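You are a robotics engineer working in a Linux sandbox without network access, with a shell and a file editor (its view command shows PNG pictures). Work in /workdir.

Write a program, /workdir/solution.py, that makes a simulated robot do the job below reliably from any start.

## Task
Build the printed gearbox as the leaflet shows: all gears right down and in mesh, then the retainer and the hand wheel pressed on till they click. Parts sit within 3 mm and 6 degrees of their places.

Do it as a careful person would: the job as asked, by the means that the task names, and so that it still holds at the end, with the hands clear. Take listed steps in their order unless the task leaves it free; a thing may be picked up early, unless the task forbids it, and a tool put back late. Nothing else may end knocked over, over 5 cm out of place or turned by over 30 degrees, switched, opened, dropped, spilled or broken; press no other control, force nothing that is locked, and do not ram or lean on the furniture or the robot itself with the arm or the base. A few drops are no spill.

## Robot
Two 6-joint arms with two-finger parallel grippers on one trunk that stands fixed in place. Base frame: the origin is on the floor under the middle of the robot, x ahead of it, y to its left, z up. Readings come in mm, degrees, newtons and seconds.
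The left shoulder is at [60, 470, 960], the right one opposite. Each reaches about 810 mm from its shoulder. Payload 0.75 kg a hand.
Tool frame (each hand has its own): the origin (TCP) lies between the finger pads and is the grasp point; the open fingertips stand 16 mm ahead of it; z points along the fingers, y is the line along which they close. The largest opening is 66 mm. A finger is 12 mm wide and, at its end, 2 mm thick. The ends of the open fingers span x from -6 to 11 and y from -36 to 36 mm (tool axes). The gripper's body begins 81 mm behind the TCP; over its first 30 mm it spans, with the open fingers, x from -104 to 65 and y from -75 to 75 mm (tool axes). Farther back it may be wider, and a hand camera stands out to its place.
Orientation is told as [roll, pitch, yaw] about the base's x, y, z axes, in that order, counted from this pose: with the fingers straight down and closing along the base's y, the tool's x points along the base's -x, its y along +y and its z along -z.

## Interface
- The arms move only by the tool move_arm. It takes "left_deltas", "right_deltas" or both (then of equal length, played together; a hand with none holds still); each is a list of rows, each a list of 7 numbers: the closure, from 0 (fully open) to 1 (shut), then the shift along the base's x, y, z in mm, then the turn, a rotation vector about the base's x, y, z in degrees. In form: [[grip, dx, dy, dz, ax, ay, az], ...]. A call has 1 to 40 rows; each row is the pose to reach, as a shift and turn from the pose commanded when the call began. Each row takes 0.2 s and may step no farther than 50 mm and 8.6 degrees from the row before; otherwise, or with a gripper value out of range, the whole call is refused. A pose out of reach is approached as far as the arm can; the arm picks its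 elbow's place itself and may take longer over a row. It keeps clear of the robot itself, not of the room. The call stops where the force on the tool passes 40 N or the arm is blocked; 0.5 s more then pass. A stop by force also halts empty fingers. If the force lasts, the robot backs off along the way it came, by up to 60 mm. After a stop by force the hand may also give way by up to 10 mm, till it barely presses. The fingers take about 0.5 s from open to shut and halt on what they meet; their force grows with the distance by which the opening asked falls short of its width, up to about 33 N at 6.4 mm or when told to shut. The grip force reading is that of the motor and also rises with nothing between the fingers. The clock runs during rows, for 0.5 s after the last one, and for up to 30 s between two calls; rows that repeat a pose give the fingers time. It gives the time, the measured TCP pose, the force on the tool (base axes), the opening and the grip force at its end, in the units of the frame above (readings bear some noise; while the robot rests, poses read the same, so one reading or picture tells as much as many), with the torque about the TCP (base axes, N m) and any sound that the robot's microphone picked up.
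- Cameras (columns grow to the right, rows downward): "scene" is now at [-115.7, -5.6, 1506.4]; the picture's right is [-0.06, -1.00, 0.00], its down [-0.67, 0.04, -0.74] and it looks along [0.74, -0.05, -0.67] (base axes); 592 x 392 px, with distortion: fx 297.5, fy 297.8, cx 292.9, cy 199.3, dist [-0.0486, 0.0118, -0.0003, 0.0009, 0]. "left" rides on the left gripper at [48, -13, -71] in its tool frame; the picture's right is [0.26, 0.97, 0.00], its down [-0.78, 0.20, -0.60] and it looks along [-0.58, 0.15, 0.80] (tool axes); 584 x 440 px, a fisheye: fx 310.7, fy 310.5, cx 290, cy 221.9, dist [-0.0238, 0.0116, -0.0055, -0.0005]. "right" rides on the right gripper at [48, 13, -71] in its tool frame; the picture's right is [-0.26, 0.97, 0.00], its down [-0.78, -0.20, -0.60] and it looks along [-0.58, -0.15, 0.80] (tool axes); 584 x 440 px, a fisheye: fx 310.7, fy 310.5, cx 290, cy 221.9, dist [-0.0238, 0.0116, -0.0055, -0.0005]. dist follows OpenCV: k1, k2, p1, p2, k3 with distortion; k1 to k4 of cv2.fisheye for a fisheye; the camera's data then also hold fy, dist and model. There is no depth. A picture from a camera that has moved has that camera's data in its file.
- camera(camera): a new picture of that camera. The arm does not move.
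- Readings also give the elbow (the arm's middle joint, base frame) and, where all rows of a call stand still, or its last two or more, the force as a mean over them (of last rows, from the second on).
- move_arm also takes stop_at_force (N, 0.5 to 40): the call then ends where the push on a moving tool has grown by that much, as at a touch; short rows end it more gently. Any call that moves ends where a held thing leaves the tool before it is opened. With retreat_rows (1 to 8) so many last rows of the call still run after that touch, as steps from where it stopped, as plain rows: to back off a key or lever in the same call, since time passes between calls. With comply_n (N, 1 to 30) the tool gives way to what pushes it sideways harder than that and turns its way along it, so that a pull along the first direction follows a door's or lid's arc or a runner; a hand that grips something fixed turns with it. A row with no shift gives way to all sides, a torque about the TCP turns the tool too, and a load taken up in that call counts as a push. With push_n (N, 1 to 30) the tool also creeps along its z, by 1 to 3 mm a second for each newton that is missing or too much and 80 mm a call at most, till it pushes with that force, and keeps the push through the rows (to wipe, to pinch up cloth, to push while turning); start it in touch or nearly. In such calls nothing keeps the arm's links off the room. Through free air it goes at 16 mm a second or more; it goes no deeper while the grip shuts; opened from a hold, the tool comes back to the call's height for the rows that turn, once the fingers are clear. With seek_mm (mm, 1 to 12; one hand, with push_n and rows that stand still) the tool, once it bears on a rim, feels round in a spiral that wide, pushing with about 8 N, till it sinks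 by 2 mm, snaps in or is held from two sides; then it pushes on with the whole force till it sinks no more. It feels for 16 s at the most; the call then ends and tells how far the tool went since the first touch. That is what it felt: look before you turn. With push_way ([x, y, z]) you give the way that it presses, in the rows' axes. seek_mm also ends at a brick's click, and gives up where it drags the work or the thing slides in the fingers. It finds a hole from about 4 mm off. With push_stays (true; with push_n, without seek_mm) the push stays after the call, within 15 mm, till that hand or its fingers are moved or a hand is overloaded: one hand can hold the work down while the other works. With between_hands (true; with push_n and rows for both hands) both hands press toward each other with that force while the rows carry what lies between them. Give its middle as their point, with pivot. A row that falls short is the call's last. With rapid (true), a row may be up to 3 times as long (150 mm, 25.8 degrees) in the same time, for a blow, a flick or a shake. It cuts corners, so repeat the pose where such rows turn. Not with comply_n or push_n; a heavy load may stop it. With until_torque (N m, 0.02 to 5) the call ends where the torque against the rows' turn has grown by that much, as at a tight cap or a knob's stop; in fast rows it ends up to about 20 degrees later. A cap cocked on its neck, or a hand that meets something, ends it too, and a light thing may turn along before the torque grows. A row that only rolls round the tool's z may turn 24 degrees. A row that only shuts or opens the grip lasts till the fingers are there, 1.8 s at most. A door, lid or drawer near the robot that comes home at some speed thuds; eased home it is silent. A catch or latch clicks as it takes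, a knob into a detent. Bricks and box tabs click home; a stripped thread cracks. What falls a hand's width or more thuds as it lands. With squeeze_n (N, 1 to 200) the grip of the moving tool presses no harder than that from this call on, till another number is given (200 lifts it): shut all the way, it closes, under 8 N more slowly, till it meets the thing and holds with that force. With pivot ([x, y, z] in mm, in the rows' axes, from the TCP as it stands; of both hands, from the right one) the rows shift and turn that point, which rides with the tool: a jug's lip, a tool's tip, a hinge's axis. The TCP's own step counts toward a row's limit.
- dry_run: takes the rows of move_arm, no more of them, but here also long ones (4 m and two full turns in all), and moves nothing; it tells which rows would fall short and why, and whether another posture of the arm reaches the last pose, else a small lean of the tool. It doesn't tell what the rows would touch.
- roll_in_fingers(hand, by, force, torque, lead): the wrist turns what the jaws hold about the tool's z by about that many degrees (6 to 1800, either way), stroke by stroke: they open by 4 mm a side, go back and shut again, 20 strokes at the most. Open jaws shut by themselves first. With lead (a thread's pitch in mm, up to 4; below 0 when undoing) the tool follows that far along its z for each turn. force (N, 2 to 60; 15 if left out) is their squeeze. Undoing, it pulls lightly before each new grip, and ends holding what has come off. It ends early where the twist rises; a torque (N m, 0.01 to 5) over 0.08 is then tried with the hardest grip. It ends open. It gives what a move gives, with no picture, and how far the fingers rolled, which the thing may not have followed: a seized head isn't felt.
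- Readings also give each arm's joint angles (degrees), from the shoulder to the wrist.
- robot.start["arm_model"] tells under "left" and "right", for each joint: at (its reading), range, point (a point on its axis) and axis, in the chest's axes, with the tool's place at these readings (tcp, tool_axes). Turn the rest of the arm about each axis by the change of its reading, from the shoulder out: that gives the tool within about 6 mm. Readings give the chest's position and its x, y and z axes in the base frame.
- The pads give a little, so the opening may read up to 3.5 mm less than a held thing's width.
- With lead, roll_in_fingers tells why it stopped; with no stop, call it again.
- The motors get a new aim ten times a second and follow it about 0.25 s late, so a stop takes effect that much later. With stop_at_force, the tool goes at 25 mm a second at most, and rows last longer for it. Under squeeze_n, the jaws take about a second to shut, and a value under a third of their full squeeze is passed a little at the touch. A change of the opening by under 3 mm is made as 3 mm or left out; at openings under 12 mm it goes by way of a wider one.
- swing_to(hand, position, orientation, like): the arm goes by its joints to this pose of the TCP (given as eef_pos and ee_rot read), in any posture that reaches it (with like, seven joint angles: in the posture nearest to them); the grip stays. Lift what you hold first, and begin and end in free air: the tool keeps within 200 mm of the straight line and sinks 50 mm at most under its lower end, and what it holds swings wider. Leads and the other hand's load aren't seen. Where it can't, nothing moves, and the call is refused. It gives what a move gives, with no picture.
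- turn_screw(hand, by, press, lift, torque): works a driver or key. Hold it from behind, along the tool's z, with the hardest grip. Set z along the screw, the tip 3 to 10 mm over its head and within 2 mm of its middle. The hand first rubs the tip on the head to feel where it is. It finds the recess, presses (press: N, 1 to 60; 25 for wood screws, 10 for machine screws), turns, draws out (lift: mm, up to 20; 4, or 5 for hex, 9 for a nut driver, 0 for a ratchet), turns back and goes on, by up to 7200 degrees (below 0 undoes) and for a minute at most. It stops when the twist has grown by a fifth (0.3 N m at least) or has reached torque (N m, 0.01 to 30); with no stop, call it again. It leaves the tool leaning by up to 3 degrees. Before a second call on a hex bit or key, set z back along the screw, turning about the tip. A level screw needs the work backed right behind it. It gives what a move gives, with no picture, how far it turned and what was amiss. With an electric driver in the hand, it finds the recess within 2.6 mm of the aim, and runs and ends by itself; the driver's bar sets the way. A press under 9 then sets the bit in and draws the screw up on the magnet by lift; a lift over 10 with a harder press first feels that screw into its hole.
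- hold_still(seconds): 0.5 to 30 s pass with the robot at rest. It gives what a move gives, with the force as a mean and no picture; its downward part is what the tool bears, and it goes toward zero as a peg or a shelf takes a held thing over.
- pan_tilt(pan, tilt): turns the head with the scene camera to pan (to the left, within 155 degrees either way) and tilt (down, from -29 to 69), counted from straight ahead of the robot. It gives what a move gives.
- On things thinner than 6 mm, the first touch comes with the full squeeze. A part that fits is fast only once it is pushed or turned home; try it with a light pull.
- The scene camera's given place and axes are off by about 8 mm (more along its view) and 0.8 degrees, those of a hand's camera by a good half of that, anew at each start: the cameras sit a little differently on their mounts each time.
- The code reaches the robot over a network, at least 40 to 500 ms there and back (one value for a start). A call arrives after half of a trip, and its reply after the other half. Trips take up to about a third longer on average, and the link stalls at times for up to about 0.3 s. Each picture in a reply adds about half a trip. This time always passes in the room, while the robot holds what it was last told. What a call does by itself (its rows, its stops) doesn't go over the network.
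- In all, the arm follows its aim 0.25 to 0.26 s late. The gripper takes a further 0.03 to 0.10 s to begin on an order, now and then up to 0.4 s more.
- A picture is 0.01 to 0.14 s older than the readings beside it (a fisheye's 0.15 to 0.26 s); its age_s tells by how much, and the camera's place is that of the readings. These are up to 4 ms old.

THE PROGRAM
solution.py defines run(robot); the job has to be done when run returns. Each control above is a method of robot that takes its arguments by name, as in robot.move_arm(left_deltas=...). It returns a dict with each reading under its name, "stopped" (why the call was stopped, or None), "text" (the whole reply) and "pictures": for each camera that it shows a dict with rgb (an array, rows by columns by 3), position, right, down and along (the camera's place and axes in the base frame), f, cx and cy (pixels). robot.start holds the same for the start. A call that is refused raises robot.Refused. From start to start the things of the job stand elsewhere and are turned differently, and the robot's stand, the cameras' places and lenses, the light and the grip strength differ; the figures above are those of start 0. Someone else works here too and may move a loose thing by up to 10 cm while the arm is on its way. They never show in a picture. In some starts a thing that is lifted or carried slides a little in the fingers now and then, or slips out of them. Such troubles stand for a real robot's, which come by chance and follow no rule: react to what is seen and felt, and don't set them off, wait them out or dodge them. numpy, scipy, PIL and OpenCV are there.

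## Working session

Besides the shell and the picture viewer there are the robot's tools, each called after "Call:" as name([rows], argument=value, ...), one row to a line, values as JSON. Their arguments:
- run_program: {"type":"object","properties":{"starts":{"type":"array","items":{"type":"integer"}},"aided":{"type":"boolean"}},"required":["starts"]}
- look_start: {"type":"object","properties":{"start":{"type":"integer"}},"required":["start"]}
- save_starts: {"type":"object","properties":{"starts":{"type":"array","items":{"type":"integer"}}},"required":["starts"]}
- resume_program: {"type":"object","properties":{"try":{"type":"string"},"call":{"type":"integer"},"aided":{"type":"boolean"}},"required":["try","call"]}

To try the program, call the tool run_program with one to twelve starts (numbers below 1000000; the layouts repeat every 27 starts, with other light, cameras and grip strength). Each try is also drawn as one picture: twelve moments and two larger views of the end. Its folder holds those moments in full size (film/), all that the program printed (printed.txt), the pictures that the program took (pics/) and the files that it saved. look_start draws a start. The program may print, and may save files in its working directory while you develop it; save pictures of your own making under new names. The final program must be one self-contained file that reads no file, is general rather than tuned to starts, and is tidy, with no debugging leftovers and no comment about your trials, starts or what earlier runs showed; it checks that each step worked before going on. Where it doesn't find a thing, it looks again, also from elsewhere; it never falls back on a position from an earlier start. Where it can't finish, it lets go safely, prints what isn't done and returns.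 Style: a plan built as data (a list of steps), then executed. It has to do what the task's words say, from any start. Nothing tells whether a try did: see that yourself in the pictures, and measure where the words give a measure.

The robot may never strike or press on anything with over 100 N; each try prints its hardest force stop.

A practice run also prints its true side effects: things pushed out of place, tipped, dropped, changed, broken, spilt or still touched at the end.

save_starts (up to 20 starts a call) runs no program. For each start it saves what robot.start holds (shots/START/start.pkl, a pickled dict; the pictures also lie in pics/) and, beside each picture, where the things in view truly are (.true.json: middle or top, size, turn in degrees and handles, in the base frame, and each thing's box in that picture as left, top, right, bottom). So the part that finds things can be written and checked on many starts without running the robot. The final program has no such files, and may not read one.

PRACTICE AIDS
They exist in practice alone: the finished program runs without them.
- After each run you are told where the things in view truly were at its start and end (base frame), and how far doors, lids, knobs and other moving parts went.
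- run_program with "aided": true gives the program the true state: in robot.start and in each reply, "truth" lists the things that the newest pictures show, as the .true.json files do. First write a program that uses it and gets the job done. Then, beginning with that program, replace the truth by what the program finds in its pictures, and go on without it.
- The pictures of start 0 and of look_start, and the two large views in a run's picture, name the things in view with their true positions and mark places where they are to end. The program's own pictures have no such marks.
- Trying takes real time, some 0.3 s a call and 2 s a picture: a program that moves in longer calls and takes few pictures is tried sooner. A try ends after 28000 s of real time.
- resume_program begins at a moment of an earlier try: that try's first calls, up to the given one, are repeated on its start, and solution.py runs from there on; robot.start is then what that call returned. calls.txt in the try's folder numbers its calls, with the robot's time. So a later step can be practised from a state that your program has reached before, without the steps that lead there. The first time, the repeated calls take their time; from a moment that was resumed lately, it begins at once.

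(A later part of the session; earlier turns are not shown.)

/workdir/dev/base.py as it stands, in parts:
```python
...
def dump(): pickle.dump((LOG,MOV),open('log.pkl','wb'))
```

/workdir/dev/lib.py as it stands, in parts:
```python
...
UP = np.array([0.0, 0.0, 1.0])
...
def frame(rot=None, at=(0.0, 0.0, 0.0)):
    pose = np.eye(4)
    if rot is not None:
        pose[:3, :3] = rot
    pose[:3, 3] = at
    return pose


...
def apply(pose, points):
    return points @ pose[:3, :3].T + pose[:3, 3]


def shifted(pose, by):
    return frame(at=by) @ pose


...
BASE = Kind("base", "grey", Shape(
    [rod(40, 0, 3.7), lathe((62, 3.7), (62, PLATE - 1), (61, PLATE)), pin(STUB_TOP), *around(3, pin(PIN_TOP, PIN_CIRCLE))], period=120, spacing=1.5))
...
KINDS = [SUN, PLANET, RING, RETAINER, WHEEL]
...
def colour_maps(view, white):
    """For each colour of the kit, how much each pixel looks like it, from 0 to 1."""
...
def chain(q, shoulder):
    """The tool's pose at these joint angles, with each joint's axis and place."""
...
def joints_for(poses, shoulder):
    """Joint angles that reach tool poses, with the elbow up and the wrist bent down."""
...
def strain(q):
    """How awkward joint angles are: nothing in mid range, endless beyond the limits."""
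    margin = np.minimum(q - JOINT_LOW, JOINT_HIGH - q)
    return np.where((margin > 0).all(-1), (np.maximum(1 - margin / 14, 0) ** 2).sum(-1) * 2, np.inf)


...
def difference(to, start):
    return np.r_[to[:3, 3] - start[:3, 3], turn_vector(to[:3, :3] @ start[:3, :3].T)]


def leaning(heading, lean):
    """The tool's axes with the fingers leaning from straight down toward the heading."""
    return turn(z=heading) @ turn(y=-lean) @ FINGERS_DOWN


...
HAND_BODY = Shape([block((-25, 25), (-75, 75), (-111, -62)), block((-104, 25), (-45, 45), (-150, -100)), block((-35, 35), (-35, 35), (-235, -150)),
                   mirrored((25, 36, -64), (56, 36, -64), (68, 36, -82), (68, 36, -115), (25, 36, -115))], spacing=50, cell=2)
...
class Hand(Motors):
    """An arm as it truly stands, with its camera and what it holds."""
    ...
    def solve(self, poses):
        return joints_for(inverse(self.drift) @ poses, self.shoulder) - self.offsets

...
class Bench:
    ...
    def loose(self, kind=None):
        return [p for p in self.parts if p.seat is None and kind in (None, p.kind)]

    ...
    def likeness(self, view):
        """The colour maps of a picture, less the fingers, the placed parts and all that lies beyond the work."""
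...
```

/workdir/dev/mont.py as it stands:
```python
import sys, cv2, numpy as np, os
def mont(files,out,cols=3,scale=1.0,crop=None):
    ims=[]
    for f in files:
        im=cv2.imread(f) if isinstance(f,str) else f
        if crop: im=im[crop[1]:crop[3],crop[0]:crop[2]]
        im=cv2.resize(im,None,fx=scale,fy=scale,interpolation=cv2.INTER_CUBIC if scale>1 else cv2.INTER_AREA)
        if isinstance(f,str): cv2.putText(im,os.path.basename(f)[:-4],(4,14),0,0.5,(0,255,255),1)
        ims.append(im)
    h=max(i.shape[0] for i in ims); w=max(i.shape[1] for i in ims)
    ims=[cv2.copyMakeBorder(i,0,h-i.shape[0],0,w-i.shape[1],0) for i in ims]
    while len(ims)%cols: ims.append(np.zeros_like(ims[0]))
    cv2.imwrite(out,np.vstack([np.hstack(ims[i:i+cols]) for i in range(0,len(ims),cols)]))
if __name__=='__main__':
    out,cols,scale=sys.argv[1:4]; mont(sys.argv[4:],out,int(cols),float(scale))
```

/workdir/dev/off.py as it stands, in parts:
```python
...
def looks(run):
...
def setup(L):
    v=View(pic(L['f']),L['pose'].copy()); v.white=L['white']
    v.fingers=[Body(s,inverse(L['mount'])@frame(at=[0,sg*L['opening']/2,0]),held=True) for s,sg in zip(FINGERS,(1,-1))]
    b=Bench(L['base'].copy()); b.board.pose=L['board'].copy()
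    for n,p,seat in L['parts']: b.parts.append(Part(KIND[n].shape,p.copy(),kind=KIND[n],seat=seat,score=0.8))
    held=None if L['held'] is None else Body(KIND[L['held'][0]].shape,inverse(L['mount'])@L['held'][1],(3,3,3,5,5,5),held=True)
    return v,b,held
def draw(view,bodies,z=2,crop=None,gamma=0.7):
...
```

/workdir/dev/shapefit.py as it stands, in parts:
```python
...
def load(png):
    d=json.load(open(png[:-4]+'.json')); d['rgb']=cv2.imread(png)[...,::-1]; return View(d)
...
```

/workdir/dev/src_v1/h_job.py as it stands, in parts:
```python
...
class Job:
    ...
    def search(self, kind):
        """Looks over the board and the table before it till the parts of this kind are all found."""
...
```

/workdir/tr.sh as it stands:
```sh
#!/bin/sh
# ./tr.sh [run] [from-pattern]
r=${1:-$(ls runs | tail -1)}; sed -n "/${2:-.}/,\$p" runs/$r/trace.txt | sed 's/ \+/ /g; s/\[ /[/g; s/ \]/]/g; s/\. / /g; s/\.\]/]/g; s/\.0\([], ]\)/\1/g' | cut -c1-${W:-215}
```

```bash
cd /workdir; W=200 ./tr.sh 025_start13 "== hand" | head -8; echo; W=200 ./tr.sh 025_start22 "== third" | head -5; echo;  W=200 ./tr.sh 025_start12 "== hand" | sed 's/ base \[.*//; s/^\[\([0-9]*\) [0-9+]*s\]/\1/' | head -70
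```

```text
[230 174+772s] == hand wheel pressed on till it clicks
[233 174+779s] examined hand w [424.8 179.3 746.3] tilt 27 yaw 0 s0.72 dinf ->
[233 174+779s] TROUBLE in approach the hand wheel is not to be seen
[233 174+779s] RECOVER [('left', 65.9, None), ('right', 65.6, None)]
[233 174+779s] SEARCH [420.9 177.8 737.9]
[235 175+782s] SEARCH [420.9 177.8 737.9]
[239 177+790s] examined hand w [420 183.4 746.5] tilt 24 yaw 10 s0.68 dinf ->
[239 177+790s] TROUBLE in approach the hand wheel is not to be seen

[139 130+380s] == third planet gear onto a tall pin
[139 136+380s] plan right planet [416.4 -243.2 746.7] tilt 29 yaw 9 s0.70 d186 cost 1.3 pick hd -13 ln 59 open 38 -> home [539 -86] hd 40 ln 30 drop 0 q [45 77 28]
[141 147+390s] plan right planet [406.7 -238.3 750.5] tilt 66 yaw 2 s0.56 d134 cost 1.8 pick hd -29 ln 11 open 38 -> home [539 -86] hd 0 ln 55 drop 0 q [50 82 40]
[143 154+398s] plan None
[143 161+398s] plan None

221 == hand wheel pressed on till it clicks
221 plan left hand w [490.8 185.9 749.3] tilt 0 yaw 4 s0.83 d162 cost 0.6 pick hd -71 ln 35 open 55 -> home [557 42] hd -75 ln 35 drop 0 q [55 54 48]
224 plan left hand w [490.7 186.6 749] tilt 0 yaw 4 s0.89 d146 cost 0.3 pick hd -71 ln 35 open 55 -> home [557 42] hd -75 ln 35 drop 0 q [55 54 48]
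231 held hand wheel m0.53 open 32.2 change [-0.3 1.2 -0.5 -0.1 0.3 -0.1] tip [1.2 -4.8 7.7]
231 put cost 0 home [557 42] hd -75 ln 36 drop 0 q [54 55 47]
233 miss [-0.5 0.8 25.1 0.3 0.3 0] m0.58 a0.55/0.76 F [-3.9 3.8 1.2] TRUE [0 1 91] t0 y116
235 miss [0.4 0.7 17.3 0.3 0.1 0.1] m0.57 a0.55/0.74 F [1.3 -1.4 1.5] TRUE [1 1 83] t1 y116
241 lower False [2.2 0.2 -0.9 3.5 5.5]
242 miss [1.4 -0.8 11 0.3 0.2 0.3] m0.57 a0.54/0.72 F [3 -1.8 -0.2] TRUE [2 -1 77] t0 y116
244 miss [0.3 0.3 15.1 0 -0.2 0.1] m0.58 a0.54/0.74 F [7.3 -4.7 -1.7] TRUE [0 1 80] t1 y116
248 lower False [0.2 0.3 8.5]
249 miss [1.9 -0.6 11.1 -0.4 -0 0.3] m0.57 a0.52/0.72 F [2.6 -0.8 0.7] TRUE [2 -1 77] t1 y117
251 miss [-1.3 0.8 14.4 0.1 0.2 -0.1] m0.57 a0.54/0.74 F [-1 0.6 -2.5] TRUE [-1 1 80] t1 y116
253 miss [0.5 -0.5 15.2 -0.1 -0.5 0.3] m0.57 a0.53/0.73 F [5 -3.8 -1.7] TRUE [1 -1 81] t1 y116
258 lower False [-2.1 1.1 4.4 7]
259 miss [-2.3 -1.8 11.5 -0.5 -0.3 0.3] m0.57 a0.54/0.74 F [2.8 -1.8 0.4] TRUE [-2 -2 78] t2 y116
261 miss [0.2 -0.1 15.5 -0.3 -0.4 0.6] m0.58 a0.54/0.75 F [-3.6 1.5 -1.5] TRUE [2 1 82] t1 y117
265 lower True [-0.9 0.2 0.5 1.1]
266 miss [-41.1 0.9 4.7 -0 1.2 1] m0.57 a0.49/0.74 F [-4.3 3.2 1.1] TRUE [-35 3 73] t1 y117
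267 lower True [1.1]
268 miss [-98.4 4.1 0.4 -0.7 4.1 1.7] UNANCHORED m0.56 a0.35/0.58 F [-3.3 1.8 1.1] TRUE [-99 7 68] t4 y118
269 bear -> [0.6 -0.6 0.6] 819.5
270 bear -> [0.5 0.1 0.8] 805.5
271 bear -> [-0.6 0.4 2.4] 792.5
272 bear -> [0.3 -1.1 1.3] 778.1
273 bear -> [-0.5 0.4 6] 771.7
274 bear -> [2.3 -2.1 13.8] 770.7
275 bear -> [3.5 -3.1 18.6] 769.6
276 bear -> [4.3 -3.6 22.2] 768.1
279 SLID hand wheel m0.46 open 32.9 change [0.7 -1.2 1.9 -5.9 -5.4 -0.8] tip [1.2 -4.3 5.4]
279 miss [-97.2 3.7 10.7 -6.5 -2.5 2.2] UNANCHORED m0.46 a0.31/0.51 F [-2.4 3 1.1] TRUE [-98 8 79] t7 y118
281 miss [-98.3 4.4 9.8 0.4 3 4.5] UNANCHORED m0.53 a0.29/0.45 F [-4.2 3.4 0.5] TRUE [-99 7 78] t2 y120
283 miss [-98.1 4.9 9.7 -0.2 2.9 3.9] UNANCHORED m0.53 a0.30/0.46 F [-3.7 1.9 -0.2] TRUE [-99 8 78] t3 y120
291 lower True [0.3 0.5 -0.2 0.4]
292 bear -> [-1.8 0.8 0.3] 814.7
293 bear -> [-3.8 2.8 1.6] 798.5
294 bear -> [0.9 -0.5 1.4] 784.6
295 bear -> [0.3 0.2 0.9] 773.1
296 bear -> [3.1 -2.2 7.5] 769.8
297 bear -> [0.8 -0.5 17.1] 769.4
298 bear -> [5.4 -4.6 23.8] 768.5
299 bear -> [4.1 -2.7 31.6] 768.2
302 SLID hand wheel m0.54 open 32.9 change [0.4 -1 0.8 -7.3 -2.4 1.7] tip [0.7 -4 4.3]
302 miss [-96.9 4.3 9.5 -7.7 -0 4.6] UNANCHORED m0.54 a0.36/0.61 F [-3 2.6 0.7] TRUE [-98 9 77] t7 y122
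304 miss [-98 4.4 9.6 0.2 3.1 5.1] UNANCHORED m0.55 a0.30/0.32 F [-3.2 3.7 0] TRUE [-99 8 78] t3 y122
306 miss [-98.1 4.4 9.3 -0.3 2.5 5] UNANCHORED m0.55 a0.30/0.30 F [-4.5 2.7 1] TRUE [-99 8 77] t2 y122
314 lower True [0.8 -0.1 0.1 0]
315 bear -> [-0.7 0.8 0.8] 814.7
316 bear -> [-0.1 0.4 0.8] 799.9
317 bear -> [1.1 0.6 0.8] 788.5
318 bear -> [0.4 -1.2 1.8] 774.9
319 bear -> [3.1 -2.1 7.3] 768.9
320 bear -> [1 -2 15.7] 768.6
321 bear -> [5.1 -3.9 22.8] 767.8
322 bear -> [2.7 -2.7 28.3] 767.8
325 ABOVE
333 lower True [0.7 1.8 1.4 0.5 1.4]
334 bear -> [-0.4 1.5 0.8] 772.7
335 bear -> [-0.8 0.7 0.4] 761.4
336 bear -> [4 -3.8 6.9] 754.8
337 bear -> [1.3 -0.7 11.2] 754.8
338 bear -> [4.5 -6.1 18.7] 754.7
339 bear -> [5.3 -4.5 24.6] 754.6
340 bear -> [2.6 -2 32] 754.5
341 bear -> [3.5 -2.1 32.3] 754.5
347 inspect NOT PLACED hand wheel a0.51/0.65 m0.21/0.00 [-0 -0.1 -1 0.3 -0.1] TRUE [-151 21 -1] t0 y136
347 SEARCH [557.6 41.5 748.3]
349 SEARCH [557.6 41.5 748.3]
351 SEARCH [588.5 41.3 748.3]
355 examined hand w [566.9 67.2 758] tilt 0 yaw 18 s0.49 dinf ->
```

```bash
cd /workdir; cat > dev/t_view.py <<'E'
import sys; sys.path.insert(0,'/workdir/dev')
from off import *
# run:call:kind ...
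ims=[]
for a in sys.argv[2:]:
    run,call,kind=a.split(':'); L=looks(run)[int(call)]; v,b,h=setup(L); k=[k for k in [*KINDS,BASE] if k.name.startswith(kind)][0]
    m=b.likeness(v)[k] if k is not BASE else colour_maps(v,v.white)['grey']
    ims+=[draw(v,b.loose(k) if k is not BASE else [],1,gamma=0.8),cv2.cvtColor((m*255).astype(np.uint8),cv2.COLOR_GRAY2BGR)]
rows=[np.hstack(ims[i:i+4]) for i in range(0,len(ims)-3,4)]
cv2.imwrite('/workdir/v/m.png',cv2.resize(np.vstack(rows),None,fx=float(sys.argv[1]),fy=float(sys.argv[1]),interpolation=cv2.INTER_AREA))
E
python3 dev/t_view.py 0.7 025_start5:202:ring 025_start17:181:ring 025_start13:233:hand 025_start22:141:pla 025_start9:230:hand 025_start19:227:hand 2>&1 | tail -3;  W=200 ./tr.sh 025_start19 "== hand" | head -5;  W=200 ./tr.sh 025_start9 "== hand" | head -12
```

```text
    run,call,kind=a.split(':'); L=looks(run)[int(call)]; v,b,h=setup(L); k=[k for k in [*KINDS,BASE] if k.name.startswith(kind)][0]
                                  ~~~~~~~~~~^^^^^^^^^^^
KeyError: 227
[224 178+856s] == hand wheel pressed on till it clicks
[224 178+856s] plan right hand w [463.6 70.5 749.8] tilt 0 yaw 12 s0.75 d177 cost 0.5 pick hd 57 ln 35 open 55 -> home [554 -60] hd 45 ln 35 drop 0 q [46 70 29]
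[226 179+860s] plan right hand w [463.8 69.7 748.6] tilt 0 yaw 13 s0.88 d140 cost 0.7 pick hd 58 ln 35 open 55 -> home [554 -60] hd 45 ln 35 drop 0 q [46 70 29]
[231 179+872s] TROUBLE in take the hand wheel is not between the fingers
[231 179+872s] RECOVER [('left', 65.5, None), ('right', 55, None)]
[228 196+850s] == hand wheel pressed on till it clicks
[230 197+854s] examined hand w [402.1 77.2 755.2] tilt 70 yaw 4 s0.60 dinf ->
[230 197+854s] TROUBLE in approach the hand wheel is not to be seen
[230 197+854s] RECOVER [('left', 66, None), ('right', 66, None)]
[230 197+854s] SEARCH [398.3 69.1 738.4]
[234 198+860s] examined hand w [414 95.2 744.4] tilt 23 yaw 15 s0.72 dinf -> hand w [410.6 95.8 745.5] tilt 0 yaw -3 s0.56 d164
[234 199+860s] plan left hand w [410.6 95.8 745.5] tilt 0 yaw -3 s0.56 d164 cost 1.1 pick hd 2 ln 50 open 55 -> home [553 -52] hd -30 ln 50 drop 0 q [59 51 26]
[237 200+869s] plan left hand w [409.9 97.4 750.9] tilt 42 yaw -6 s0.53 d147 cost 1.1 pick hd -144 ln 9 open 55 -> home [553 -52] hd -50 ln 45 drop 0 q [59 49 26]
[239 202+877s] plan left hand w [414.7 95.6 746.1] tilt 24 yaw 15 s0.84 d150 cost 1.1 pick hd -171 ln 22 open 55 -> home [553 -52] hd -50 ln 45 drop 0 q [59 49 26]
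[241 204+881s] plan left hand w [412.9 95.8 744.5] tilt 1 yaw 11 s0.71 d142 cost 1.5 pick hd 1 ln 45 open 55 -> home [553 -52] hd -45 ln 45 drop 0 q [59 49 26]
[244 205+889s] plan left hand w [414.8 95 746.2] tilt 24 yaw 16 s0.73 d123 cost 1.2 pick hd -170 ln 22 open 55 -> home [553 -52] hd -50 ln 45 drop 0 q [59 49 26]
[247 207+898s] plan left hand w [413.1 95.8 744.8] tilt 1 yaw 11 s0.72 d142 cost 1.4 pick hd 1 ln 45 open 55 -> home [553 -52] hd -45 ln 45 drop 0 q [59 49 26]
```

```bash
cd /workdir; python3 dev/t_view.py 0.7 025_start5:202:ring 025_start17:181:ring 025_start13:233:hand 025_start22:141:pla 025_start9:230:hand 025_start19:230:hand 2>&1 | tail -3
```

```text
(no output)
```

View /workdir/v/m.png

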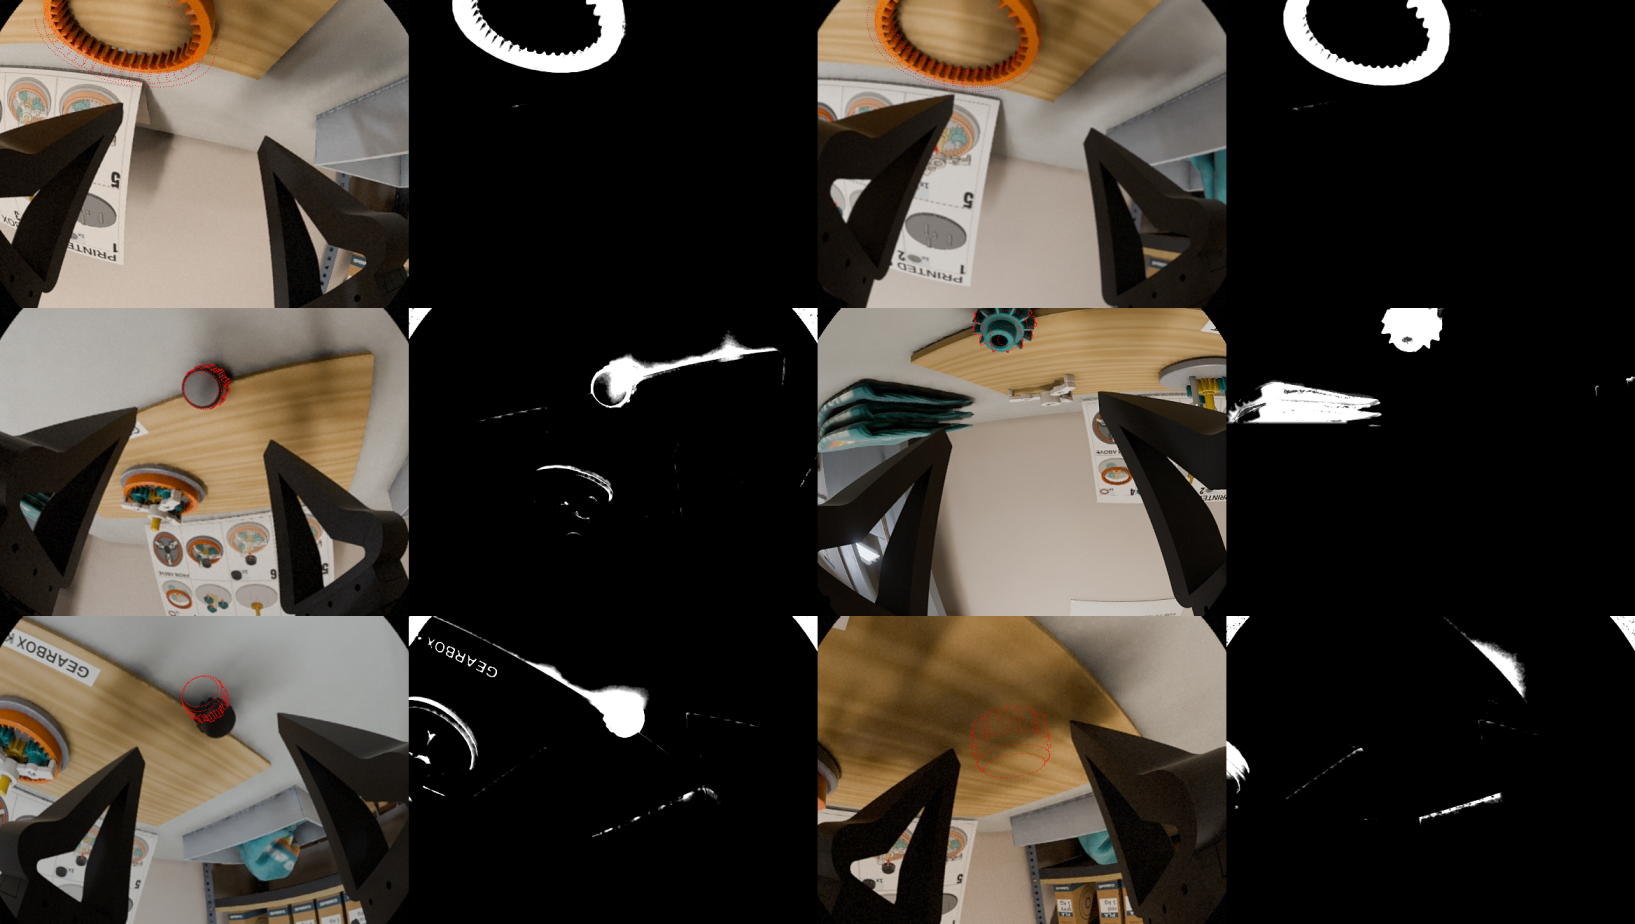

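```bash
cd /workdir; ls runs/025_start5/pics | head -8; python3 -c "
import json;print([t for t in json.load(open('shots/9/pics/000_scene.true.json')) if 'wheel' in str(t)] )" | cut -c1-600; python3 dev/mont.py v/m.png 4 0.55 $(ls runs/025_start5/pics/*left.png | sed -n 2,5p) $(ls runs/025_start5/pics/*right.png | sed -n 2,5p) $(ls runs/025_start22/pics/*left.png | sed -n 2,5p) $(ls runs/025_start22/pics/*right.png | sed -n 2,5p)
```

```text
000_left.json
000_left.png
000_right.json
000_right.png
000_scene.json
000_scene.png
006_scene.json
006_scene.png
[]
```

View /workdir/v/m.png

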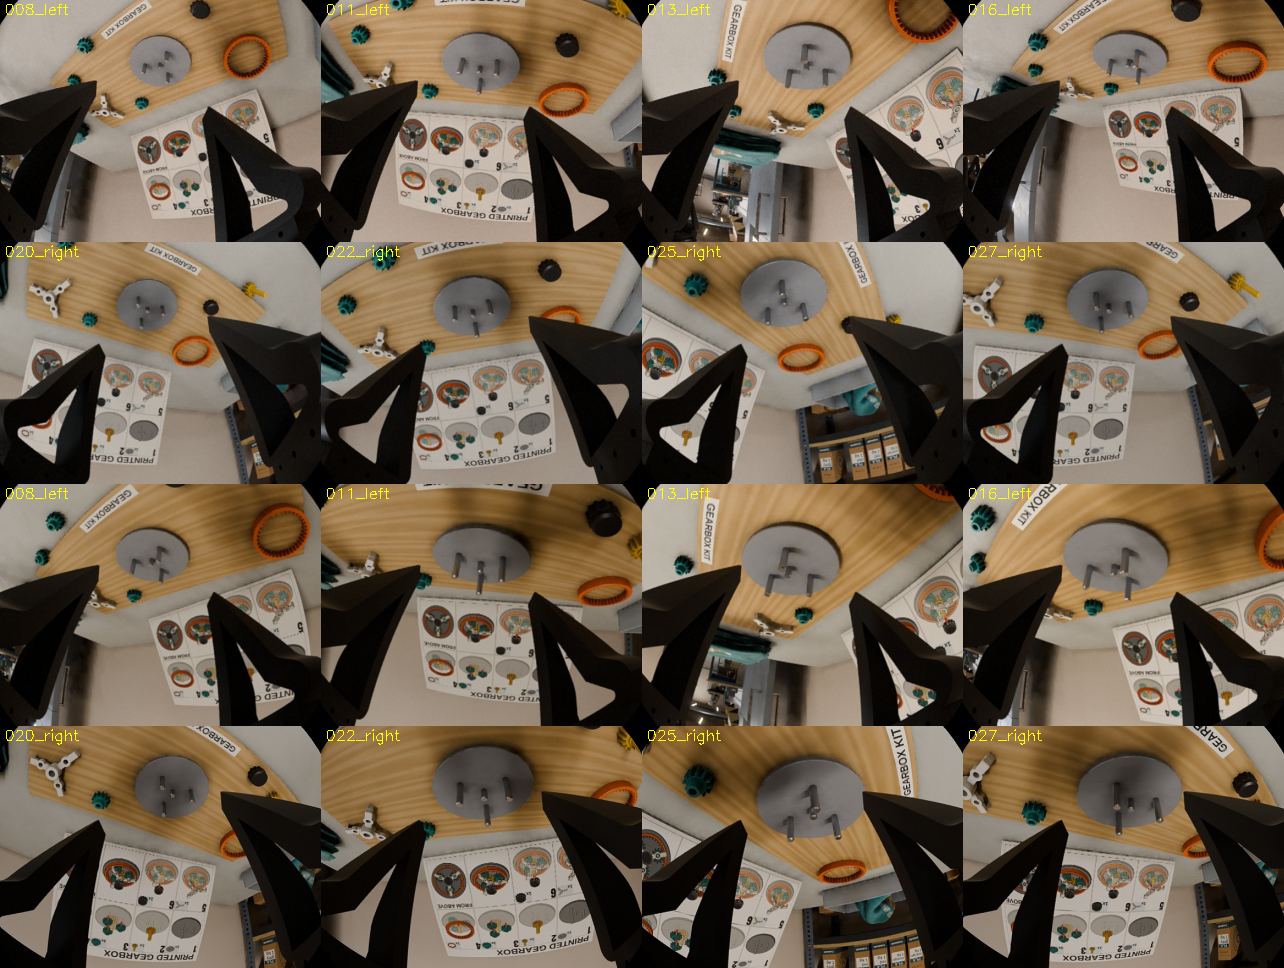

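```bash
cd /workdir; cp dev/lib.py solution.py; cat >> solution.py <<'E'

def run(robot):
    h = Hand(robot, 'left'); start = chain(h.aim, h.shoulder)[0]
    def probe(a, b):
        rows = []
        up = shifted(a, UP * 120)
        for p in [up, a] + [frame(a[:3, :3], a[:3, 3] + (b - a[:3, 3]) * s) for s in np.linspace(0, 1, 21)[1:]]:
            rows.append([0.0, *map(float, difference(p, start))])
        t = robot.dry_run(left_deltas=rows)['text']
        return t
    out = open('probe.txt', 'w')
    for y in (100, 400):
      for z in (760, 800, 840, 880):
        for hd, ln in ((0, 0), (180, 25), (180, 45)):
            a = frame(leaning(hd, ln), [400, y, z])
            t = probe(a, np.array([200., y, z]))
            print(y, z, hd, ln, repr(t[:300]), file=out)
E
```

```text
(no output)
```

Call:
run_program(starts=[7], aided=true)

```text
start 7: the program ran to its end; ended at 7 s after 24 calls; force stops 0; side effects: none; picture: runs/026_start7/film.png
truly, at the start (base frame, mm): sun gear middle [352.0, 129.0, 752.0], turned -46.0 degrees; planet gear middle [475.0, -175.0, 762.0], turned -90.0 degrees; planet gear middle [472.0, -255.0, 762.0], turned -73.0 degrees; planet gear middle [628.0, -165.0, 762.0], turned -56.0 degrees; ring gear middle [621.0, 87.0, 757.0], turned 25.0 degrees; three-armed retainer middle [600.0, -256.0, 763.0], turned -70.0 degrees; hand wheel middle [427.0, 55.0, 759.0], turned 147.0 degrees; folded teal t-shirt middle [522.0, -500.0, 792.0], turned -90.0 degrees; folded teal t-shirt middle [533.0, -501.0, 771.0], turned -89.0 degrees; folded teal t-shirt middle [525.0, -497.0, 750.0], turned -91.0 degrees; gearbox base middle [555.0, -60.0, 771.0], turned -90.0 degrees; gearbox kit board middle [550.0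, -60.0, 745.0], turned -90.0 degrees
truly, at the end (base frame, mm): sun gear middle [352.0, 129.0, 752.0], turned -46.0 degrees; planet gear middle [475.0, -175.0, 762.0], turned -90.0 degrees; planet gear middle [472.0, -255.0, 762.0], turned -73.0 degrees; planet gear middle [628.0, -165.0, 762.0], turned -56.0 degrees; ring gear middle [621.0, 87.0, 757.0], turned 25.0 degrees; three-armed retainer middle [600.0, -256.0, 763.0], turned -70.0 degrees; hand wheel middle [427.0, 55.0, 759.0], turned 147.0 degrees; folded teal t-shirt middle [522.0, -500.0, 792.0], turned -90.0 degrees; folded teal t-shirt middle [533.0, -501.0, 771.0], turned -89.0 degrees; folded teal t-shirt middle [525.0, -497.0, 750.0], turned -91.0 degrees; gearbox base middle [555.0, -60.0, 771.0], turned -90.0 degrees; gearbox kit board middle [550.0, -60.0, 745.0], turned -90.0 degrees
```

```bash
cd /workdir; cut -c1-260 runs/026_start7/probe.txt
```

```text
100 760 0 0 "left hand would fall short: row 22 (row 22: the arm would meet the robot's body; short by 6.0 mm and 0.0 degrees; no clear posture reaches the last pose from here; it does with the tool turned by [-11.0, 11.0, 0.0] degrees about the base axes)"
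100 760 180 25 'left hand would fall short: row 1, 2, 3, 4, 5, 6, 7, 8, 9, 10, 11, 12, 13, 14, 15, 16, 17, 18, 19, 20, 21, 22 (row 1: joint 6 at its end (1 is at the shoulder); short by 49.0 mm and 50.0 degrees; another posture of the arm reaches the last pose
100 760 180 45 'left hand would fall short: row 1, 2, 3, 4, 5, 6, 7, 8, 9, 10, 11, 12, 13, 14, 15, 16, 17, 18, 19, 20, 21, 22 (row 1: joint 5 at its end (1 is at the shoulder); short by 89.0 mm and 89.0 degrees; another posture of the arm reaches the last pose
100 800 0 0 'every row is in reach'
100 800 180 25 'left hand would fall short: row 1, 2, 3, 4, 5, 6, 7, 8, 9, 10, 11, 12, 13, 14, 15, 16, 17, 18, 19, 20, 21, 22 (row 1: joint 6 at its end (1 is at the shoulder); short by 41.0 mm and 51.0 degrees; another posture of the arm reaches the last pose
100 800 180 45 'left hand would fall short: row 1, 2, 3, 4, 5, 6, 7, 8, 9, 10, 11, 12, 13, 14, 15, 16, 17, 18, 19, 20, 21, 22 (row 1: joint 5 at its end (1 is at the shoulder); short by 80.0 mm and 97.0 degrees; another posture of the arm reaches the last pose
100 840 0 0 'every row is in reach'
100 840 180 25 'left hand would fall short: row 1, 2, 3, 4, 5, 6, 7, 8, 9, 10, 11, 12, 13, 14, 15, 16, 17, 18, 19, 20, 21, 22 (row 1: joint 6 at its end (1 is at the shoulder); short by 34.0 mm and 52.0 degrees; another posture of the arm reaches the last pose
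100 840 180 45 'left hand would fall short: row 1, 2, 3, 4, 5, 6, 7, 8, 9, 10, 11, 12, 13, 14, 15, 16, 17, 18, 19, 20, 21, 22 (row 1: joint 5 at its end (1 is at the shoulder); short by 69.0 mm and 104.0 degrees; another posture of the arm reaches the last pos
100 880 0 0 'every row is in reach'
100 880 180 25 'left hand would fall short: row 1, 2, 3, 4, 5, 6, 7, 8, 9, 10, 11, 12, 13, 14, 15, 16, 17, 18, 19, 20, 21, 22 (row 1: joint 5 at its end (1 is at the shoulder); short by 32.0 mm and 57.0 degrees; another posture of the arm reaches the last pose
100 880 180 45 'left hand would fall short: row 1, 2, 3, 4, 5, 6, 7, 8, 9, 10, 11, 12, 13, 14, 15, 16, 17, 18, 19, 20, 21, 22 (row 1: joint 5 at its end (1 is at the shoulder); short by 61.0 mm and 112.0 degrees; another posture of the arm reaches the last pos
400 760 0 0 "left hand would fall short: row 22 (row 22: the arm would meet the robot's body; short by 10.0 mm and 0.0 degrees; no clear posture reaches the last pose from here; it does with the tool turned by [0.0, 15.0, 0.0] degrees about the base axes)"
400 760 180 25 'left hand would fall short: row 1, 2, 3, 4, 5, 6, 7, 8, 9, 10, 11, 12, 13, 14, 15, 16, 17, 18, 19, 20, 21, 22 (row 1: joint 6 at its end (1 is at the shoulder); short by 29.0 mm and 19.0 degrees; another posture of the arm reaches the last pose
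400 760 180 45 'left hand would fall short: row 1, 2, 3, 4, 5, 6, 7, 8, 9, 10, 11, 12, 13, 14, 15, 16, 17, 18, 19, 20, 21, 22 (row 1: joint 6 at its end (1 is at the shoulder); short by 28.0 mm and 17.0 degrees; another posture of the arm reaches the last pose
400 800 0 0 'every row is in reach'
400 800 180 25 'left hand would fall short: row 1, 2, 3, 4, 5, 6, 7, 8, 9, 10, 11, 12, 13, 14, 15, 16, 17, 18, 19, 20, 21, 22 (row 1: joint 6 at its end (1 is at the shoulder); short by 27.0 mm and 19.0 degrees; another posture of the arm reaches the last pose
400 800 180 45 'left hand would fall short: row 1, 2, 3, 4, 5, 6, 7, 8, 9, 10, 11, 12, 13, 14, 15, 16, 17, 18, 19, 20, 21, 22 (row 1: joint 6 at its end (1 is at the shoulder); short by 27.0 mm and 18.0 degrees; another posture of the arm reaches the last pose
400 840 0 0 'every row is in reach'
400 840 180 25 'left hand would fall short: row 1, 2, 3, 4, 5, 6, 7, 8, 9, 10, 11, 12, 13, 14, 15, 16, 17, 18, 19, 20, 21, 22 (row 1: joint 6 at its end (1 is at the shoulder); short by 28.0 mm and 19.0 degrees; another posture of the arm reaches the last pose
400 840 180 45 'left hand would fall short: row 1, 2, 3, 4, 5, 6, 7, 8, 9, 10, 11, 12, 13, 14, 15, 16, 17, 18, 19, 20, 21, 22 (row 1: joint 6 at its end (1 is at the shoulder); short by 26.0 mm and 18.0 degrees; another posture of the arm reaches the last pose
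400 880 0 0 'every row is in reach'
400 880 180 25 'left hand would fall short: row 1, 2, 3, 4, 5, 6, 7, 8, 9, 10, 11, 12, 13, 14, 15, 16, 17, 18, 19, 20, 21, 22 (row 1: joint 6 at its end (1 is at the shoulder); short by 27.0 mm and 20.0 degrees; another posture of the arm reaches the last pose
400 880 180 45 'left hand would fall short: row 1, 2, 3, 4, 5, 6, 7, 8, 9, 10, 11, 12, 13, 14, 15, 16, 17, 18, 19, 20, 21, 22 (row 1: joint 5, 6 at its end (1 is at the shoulder); short by 28.0 mm and 19.0 degrees; another posture of the arm reaches the last p
```

```bash
cd /workdir; cp dev/lib.py solution.py; cat >> solution.py <<'E'

def run(robot):
    import pickle
    h = Hand(robot, 'left'); start = chain(h.aim, h.shoulder)[0]
    res = []
    for y in (60, 200):
      for z in (750, 790, 830):
        for hd, ln in ((0, 0), (0, 25), (0, 45), (0, 65), (-40, 45), (-70, 60), (-100, 0), (-100, 30), (-100, -30), (-150, 0), (-150, -25), (-150, -50), (-175, -45), (60, 0), (100, -30)):
            ps = [frame(leaning(hd, ln), [x, y, z]) for x in np.arange(440, 119, -10.)]
            q = h.solve(np.array(ps)); ok = np.isfinite(strain(q))
            if not ok[0]: continue
            n = np.argmin(ok) if not ok.all() else len(ok)
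            pre = [chain(a, h.shoulder)[0] for a in np.linspace(h.q, h.solve(shifted(ps[0], UP * 100)), 6)[1:]]
            rows = [[0.0, *map(float, difference(p, start))] for p in pre + ps[:n]]
            try: t = robot.dry_run(left_deltas=rows)['text']
            except robot.Refused as e: t = 'refused'
            m = re.search(r'\(row (\d+): ([^;]*); short by ([\d.]+)', t)
            res.append((y, z, hd, ln, n, m and (int(m[1]) - 6, m[2], float(m[3])), t[:20]))
    pickle.dump((res, h.shoulder), open('probe.pkl', 'wb'))
E
```

```text
(no output)
```

Call:
run_program(starts=[7], aided=true)

```text
start 7: the program ran to its end; ended at 24 s after 79 calls; force stops 0; side effects: none; picture: runs/027_start7/film.png
truly, at the start (base frame, mm): sun gear middle [352.0, 129.0, 752.0], turned -46.0 degrees; planet gear middle [475.0, -175.0, 762.0], turned -90.0 degrees; planet gear middle [472.0, -255.0, 762.0], turned -73.0 degrees; planet gear middle [628.0, -165.0, 762.0], turned -56.0 degrees; ring gear middle [621.0, 87.0, 757.0], turned 25.0 degrees; three-armed retainer middle [600.0, -256.0, 763.0], turned -70.0 degrees; hand wheel middle [427.0, 55.0, 759.0], turned 147.0 degrees; folded teal t-shirt middle [522.0, -500.0, 792.0], turned -90.0 degrees; folded teal t-shirt middle [533.0, -501.0, 771.0], turned -89.0 degrees; folded teal t-shirt middle [525.0, -497.0, 750.0], turned -91.0 degrees; gearbox base middle [555.0, -60.0, 771.0], turned -90.0 degrees; gearbox kit board middle [550.0, -60.0, 745.0], turned -90.0 degrees
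truly, at the end (base frame, mm): sun gear middle [352.0, 129.0, 752.0], turned -46.0 degrees; planet gear middle [475.0, -175.0, 762.0], turned -90.0 degrees; planet gear middle [472.0, -255.0, 762.0], turned -73.0 degrees; planet gear middle [628.0, -165.0, 762.0], turned -56.0 degrees; ring gear middle [621.0, 87.0, 757.0], turned 25.0 degrees; three-armed retainer middle [600.0, -256.0, 763.0], turned -70.0 degrees; hand wheel middle [427.0, 55.0, 759.0], turned 147.0 degrees; folded teal t-shirt middle [522.0, -500.0, 792.0], turned -90.0 degrees; folded teal t-shirt middle [533.0, -501.0, 771.0], turned -89.0 degrees; folded teal t-shirt middle [525.0, -497.0, 750.0], turned -91.0 degrees; gearbox base middle [555.0, -60.0, 771.0], turned -90.0 degrees; gearbox kit board middle [550.0, -60.0, 745.0], turned -90.0 degrees
```

```bash
cd /workdir; cat > dev/t_body.py <<'E'
import sys; sys.path.insert(0,'/workdir/dev')
from off import *
res,sh=pickle.load(open('/workdir/runs/027_start7/probe.pkl','rb'))
for y,z,hd,ln,n,m,t in res:
    if m and 'body' in m[1]:
        x=440-10*m[0]+m[2]; p=frame(leaning(hd,ln),[x,y,z]); q=joints_for(p,sh); _,ax,pl=chain(q,sh)
        pts=apply(p,HAND_BODY.skin)
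        print(y,z,hd,ln,'x',x,'minx below 840/860/880/900',[int(pts[pts[:,2]<t][:,0].min(initial=999)) for t in (840,860,880,900)],'wrist',pl[4].round()[[0,2]])
    elif m and y==60: print(y,z,hd,ln,m[0],m[1][:25])
E
python3 dev/t_body.py
```

```text
60 750 0 0 x 239.0 minx below 840/860/880/900 [172, 172, 172, 172] wrist [239. 950.]
60 750 0 25 x 271.0 minx below 840/860/880/900 [162, 162, 162, 162] wrist [187. 931.]
60 750 0 45 x 314.0 minx below 840/860/880/900 [177, 160, 137, 125] wrist [173. 891.]
60 750 0 65 x 382.0 minx below 840/860/880/900 [155, 155, 155, 155] wrist [201. 834.]
60 750 -40 45 x 287.0 minx below 840/860/880/900 [160, 147, 130, 120] wrist [179. 891.]
60 750 -100 0 x 251.0 minx below 840/860/880/900 [174, 174, 174, 174] wrist [251. 950.]
60 750 -100 30 x 245.0 minx below 840/860/880/900 [174, 174, 174, 174] wrist [262. 923.]
60 750 -150 0 x 229.0 minx below 840/860/880/900 [172, 117, 117, 117] wrist [229. 950.]
60 750 -150 -25 x 316.0 minx below 840/860/880/900 [160, 158, 158, 158] wrist [243. 931.]
60 750 -150 -50 x 324.0 minx below 840/860/880/900 [146, 146, 133, 133] wrist [192. 878.]
60 750 -175 -45 x 338.0 minx below 840/860/880/900 [157, 157, 157, 146] wrist [197. 891.]
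60 750 60 0 x 251.0 minx below 840/860/880/900 [178, 178, 178, 178] wrist [251. 950.]
60 790 0 0 x 198.0 minx below 840/860/880/900 [999, 141, 131, 131] wrist [198. 990.]
60 790 0 25 x 224.0 minx below 840/860/880/900 [131, 119, 115, 115] wrist [140. 971.]
60 790 0 45 x 282.0 minx below 840/860/880/900 [155, 155, 145, 128] wrist [141. 931.]
60 790 0 65 x 350.0 minx below 840/860/880/900 [169, 123, 123, 123] wrist [169. 874.]
60 790 -100 0 x 235.0 minx below 840/860/880/900 [999, 158, 158, 158] wrist [235. 990.]
60 790 -100 30 x 231.0 minx below 840/860/880/900 [166, 160, 160, 160] wrist [248. 963.]
60 790 -150 0 x 223.0 minx below 840/860/880/900 [999, 166, 166, 111] wrist [223. 990.]
60 790 -150 -25 x 246.0 minx below 840/860/880/900 [167, 99, 90, 88] wrist [173. 971.]
60 790 -150 -50 x 327.0 minx below 840/860/880/900 [149, 149, 149, 149] wrist [195. 918.]
60 790 -175 -45 x 341.0 minx below 840/860/880/900 [160, 160, 160, 160] wrist [200. 931.]
60 790 60 0 x 238.0 minx below 840/860/880/900 [999, 167, 165, 165] wrist [238. 990.]
60 830 0 0 x 189.0 minx below 840/860/880/900 [999, 999, 999, 132] wrist [ 189. 1030.]
60 830 0 25 x 190.0 minx below 840/860/880/900 [999, 999, 97, 85] wrist [ 106. 1011.]
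60 830 0 45 x 193.0 minx below 840/860/880/900 [97, 72, 66, 66] wrist [ 52. 971.]
60 830 0 65 x 284.0 minx below 840/860/880/900 [153, 153, 103, 57] wrist [103. 914.]
60 830 -100 0 x 218.0 minx below 840/860/880/900 [999, 999, 999, 141] wrist [ 218. 1030.]
60 830 -100 30 x 218.0 minx below 840/860/880/900 [999, 999, 153, 147] wrist [ 235. 1003.]
60 830 -150 0 x 201.0 minx below 840/860/880/900 [999, 999, 999, 144] wrist [ 201. 1030.]
60 830 -150 -25 x 205.0 minx below 840/860/880/900 [999, 999, 126, 58] wrist [ 132. 1011.]
60 830 -150 -50 x 327.0 minx below 840/860/880/900 [157, 149, 149, 149] wrist [195. 958.]
60 830 -175 -45 x 323.0 minx below 840/860/880/900 [167, 145, 142, 142] wrist [182. 971.]
60 830 60 0 x 218.0 minx below 840/860/880/900 [999, 999, 999, 147] wrist [ 218. 1030.]
60 830 100 -30 x 221.0 minx below 840/860/880/900 [999, 999, 141, 138] wrist [ 204. 1003.]
200 750 0 0 x 239.0 minx below 840/860/880/900 [172, 172, 172, 172] wrist [239. 950.]
200 750 0 25 x 272.0 minx below 840/860/880/900 [163, 163, 163, 163] wrist [188. 931.]
200 750 0 45 x 310.0 minx below 840/860/880/900 [173, 156, 133, 121] wrist [169. 891.]
200 750 -100 0 x 251.0 minx below 840/860/880/900 [174, 174, 174, 174] wrist [251. 950.]
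200 750 -100 30 x 245.0 minx below 840/860/880/900 [174, 174, 174, 174] wrist [262. 923.]
200 750 -100 -30 x 261.0 minx below 840/860/880/900 [175, 175, 175, 175] wrist [244. 923.]
200 750 -150 0 x 229.0 minx below 840/860/880/900 [172, 117, 117, 117] wrist [229. 950.]
200 750 -150 -25 x 316.0 minx below 840/860/880/900 [160, 158, 158, 158] wrist [243. 931.]
200 750 -150 -50 x 324.0 minx below 840/860/880/900 [146, 146, 133, 133] wrist [192. 878.]
200 750 -175 -45 x 338.0 minx below 840/860/880/900 [157, 157, 157, 146] wrist [197. 891.]
200 750 60 0 x 251.0 minx below 840/860/880/900 [178, 178, 178, 178] wrist [251. 950.]
200 750 100 -30 x 264.0 minx below 840/860/880/900 [179, 179, 179, 179] wrist [247. 923.]
200 790 0 0 x 198.0 minx below 840/860/880/900 [999, 141, 131, 131] wrist [198. 990.]
200 790 0 25 x 224.0 minx below 840/860/880/900 [131, 119, 115, 115] wrist [140. 971.]
200 790 0 45 x 281.0 minx below 840/860/880/900 [154, 154, 144, 127] wrist [140. 931.]
200 790 -100 0 x 235.0 minx below 840/860/880/900 [999, 158, 158, 158] wrist [235. 990.]
200 790 -100 30 x 231.0 minx below 840/860/880/900 [166, 160, 160, 160] wrist [248. 963.]
200 790 -100 -30 x 243.0 minx below 840/860/880/900 [161, 159, 157, 157] wrist [226. 963.]
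200 790 -150 0 x 223.0 minx below 840/860/880/900 [999, 166, 166, 111] wrist [223. 990.]
200 790 -150 -25 x 246.0 minx below 840/860/880/900 [167, 99, 90, 88] wrist [173. 971.]
200 790 -150 -50 x 328.0 minx below 840/860/880/900 [150, 150, 150, 150] wrist [196. 918.]
200 790 -175 -45 x 341.0 minx below 840/860/880/900 [160, 160, 160, 160] wrist [200. 931.]
200 790 60 0 x 238.0 minx below 840/860/880/900 [999, 167, 165, 165] wrist [238. 990.]
200 790 100 -30 x 243.0 minx below 840/860/880/900 [163, 160, 158, 158] wrist [226. 963.]
200 830 0 0 x 189.0 minx below 840/860/880/900 [999, 999, 999, 132] wrist [ 189. 1030.]
200 830 0 25 x 190.0 minx below 840/860/880/900 [999, 999, 97, 85] wrist [ 106. 1011.]
200 830 0 45 x 194.0 minx below 840/860/880/900 [98, 73, 67, 67] wrist [ 53. 971.]
200 830 -100 0 x 218.0 minx below 840/860/880/900 [999, 999, 999, 141] wrist [ 218. 1030.]
200 830 -100 30 x 218.0 minx below 840/860/880/900 [999, 999, 153, 147] wrist [ 235. 1003.]
200 830 -100 -30 x 219.0 minx below 840/860/880/900 [999, 999, 137, 135] wrist [ 202. 1003.]
200 830 -150 0 x 201.0 minx below 840/860/880/900 [999, 999, 999, 144] wrist [ 201. 1030.]
200 830 -150 -25 x 205.0 minx below 840/860/880/900 [999, 999, 126, 58] wrist [ 132. 1011.]
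200 830 -150 -50 x 328.0 minx below 840/860/880/900 [158, 150, 150, 150] wrist [196. 958.]
200 830 -175 -45 x 323.0 minx below 840/860/880/900 [167, 145, 142, 142] wrist [182. 971.]
200 830 60 0 x 218.0 minx below 840/860/880/900 [999, 999, 999, 147] wrist [ 218. 1030.]
200 830 100 -30 x 221.0 minx below 840/860/880/900 [999, 999, 141, 138] wrist [ 204. 1003.]
```

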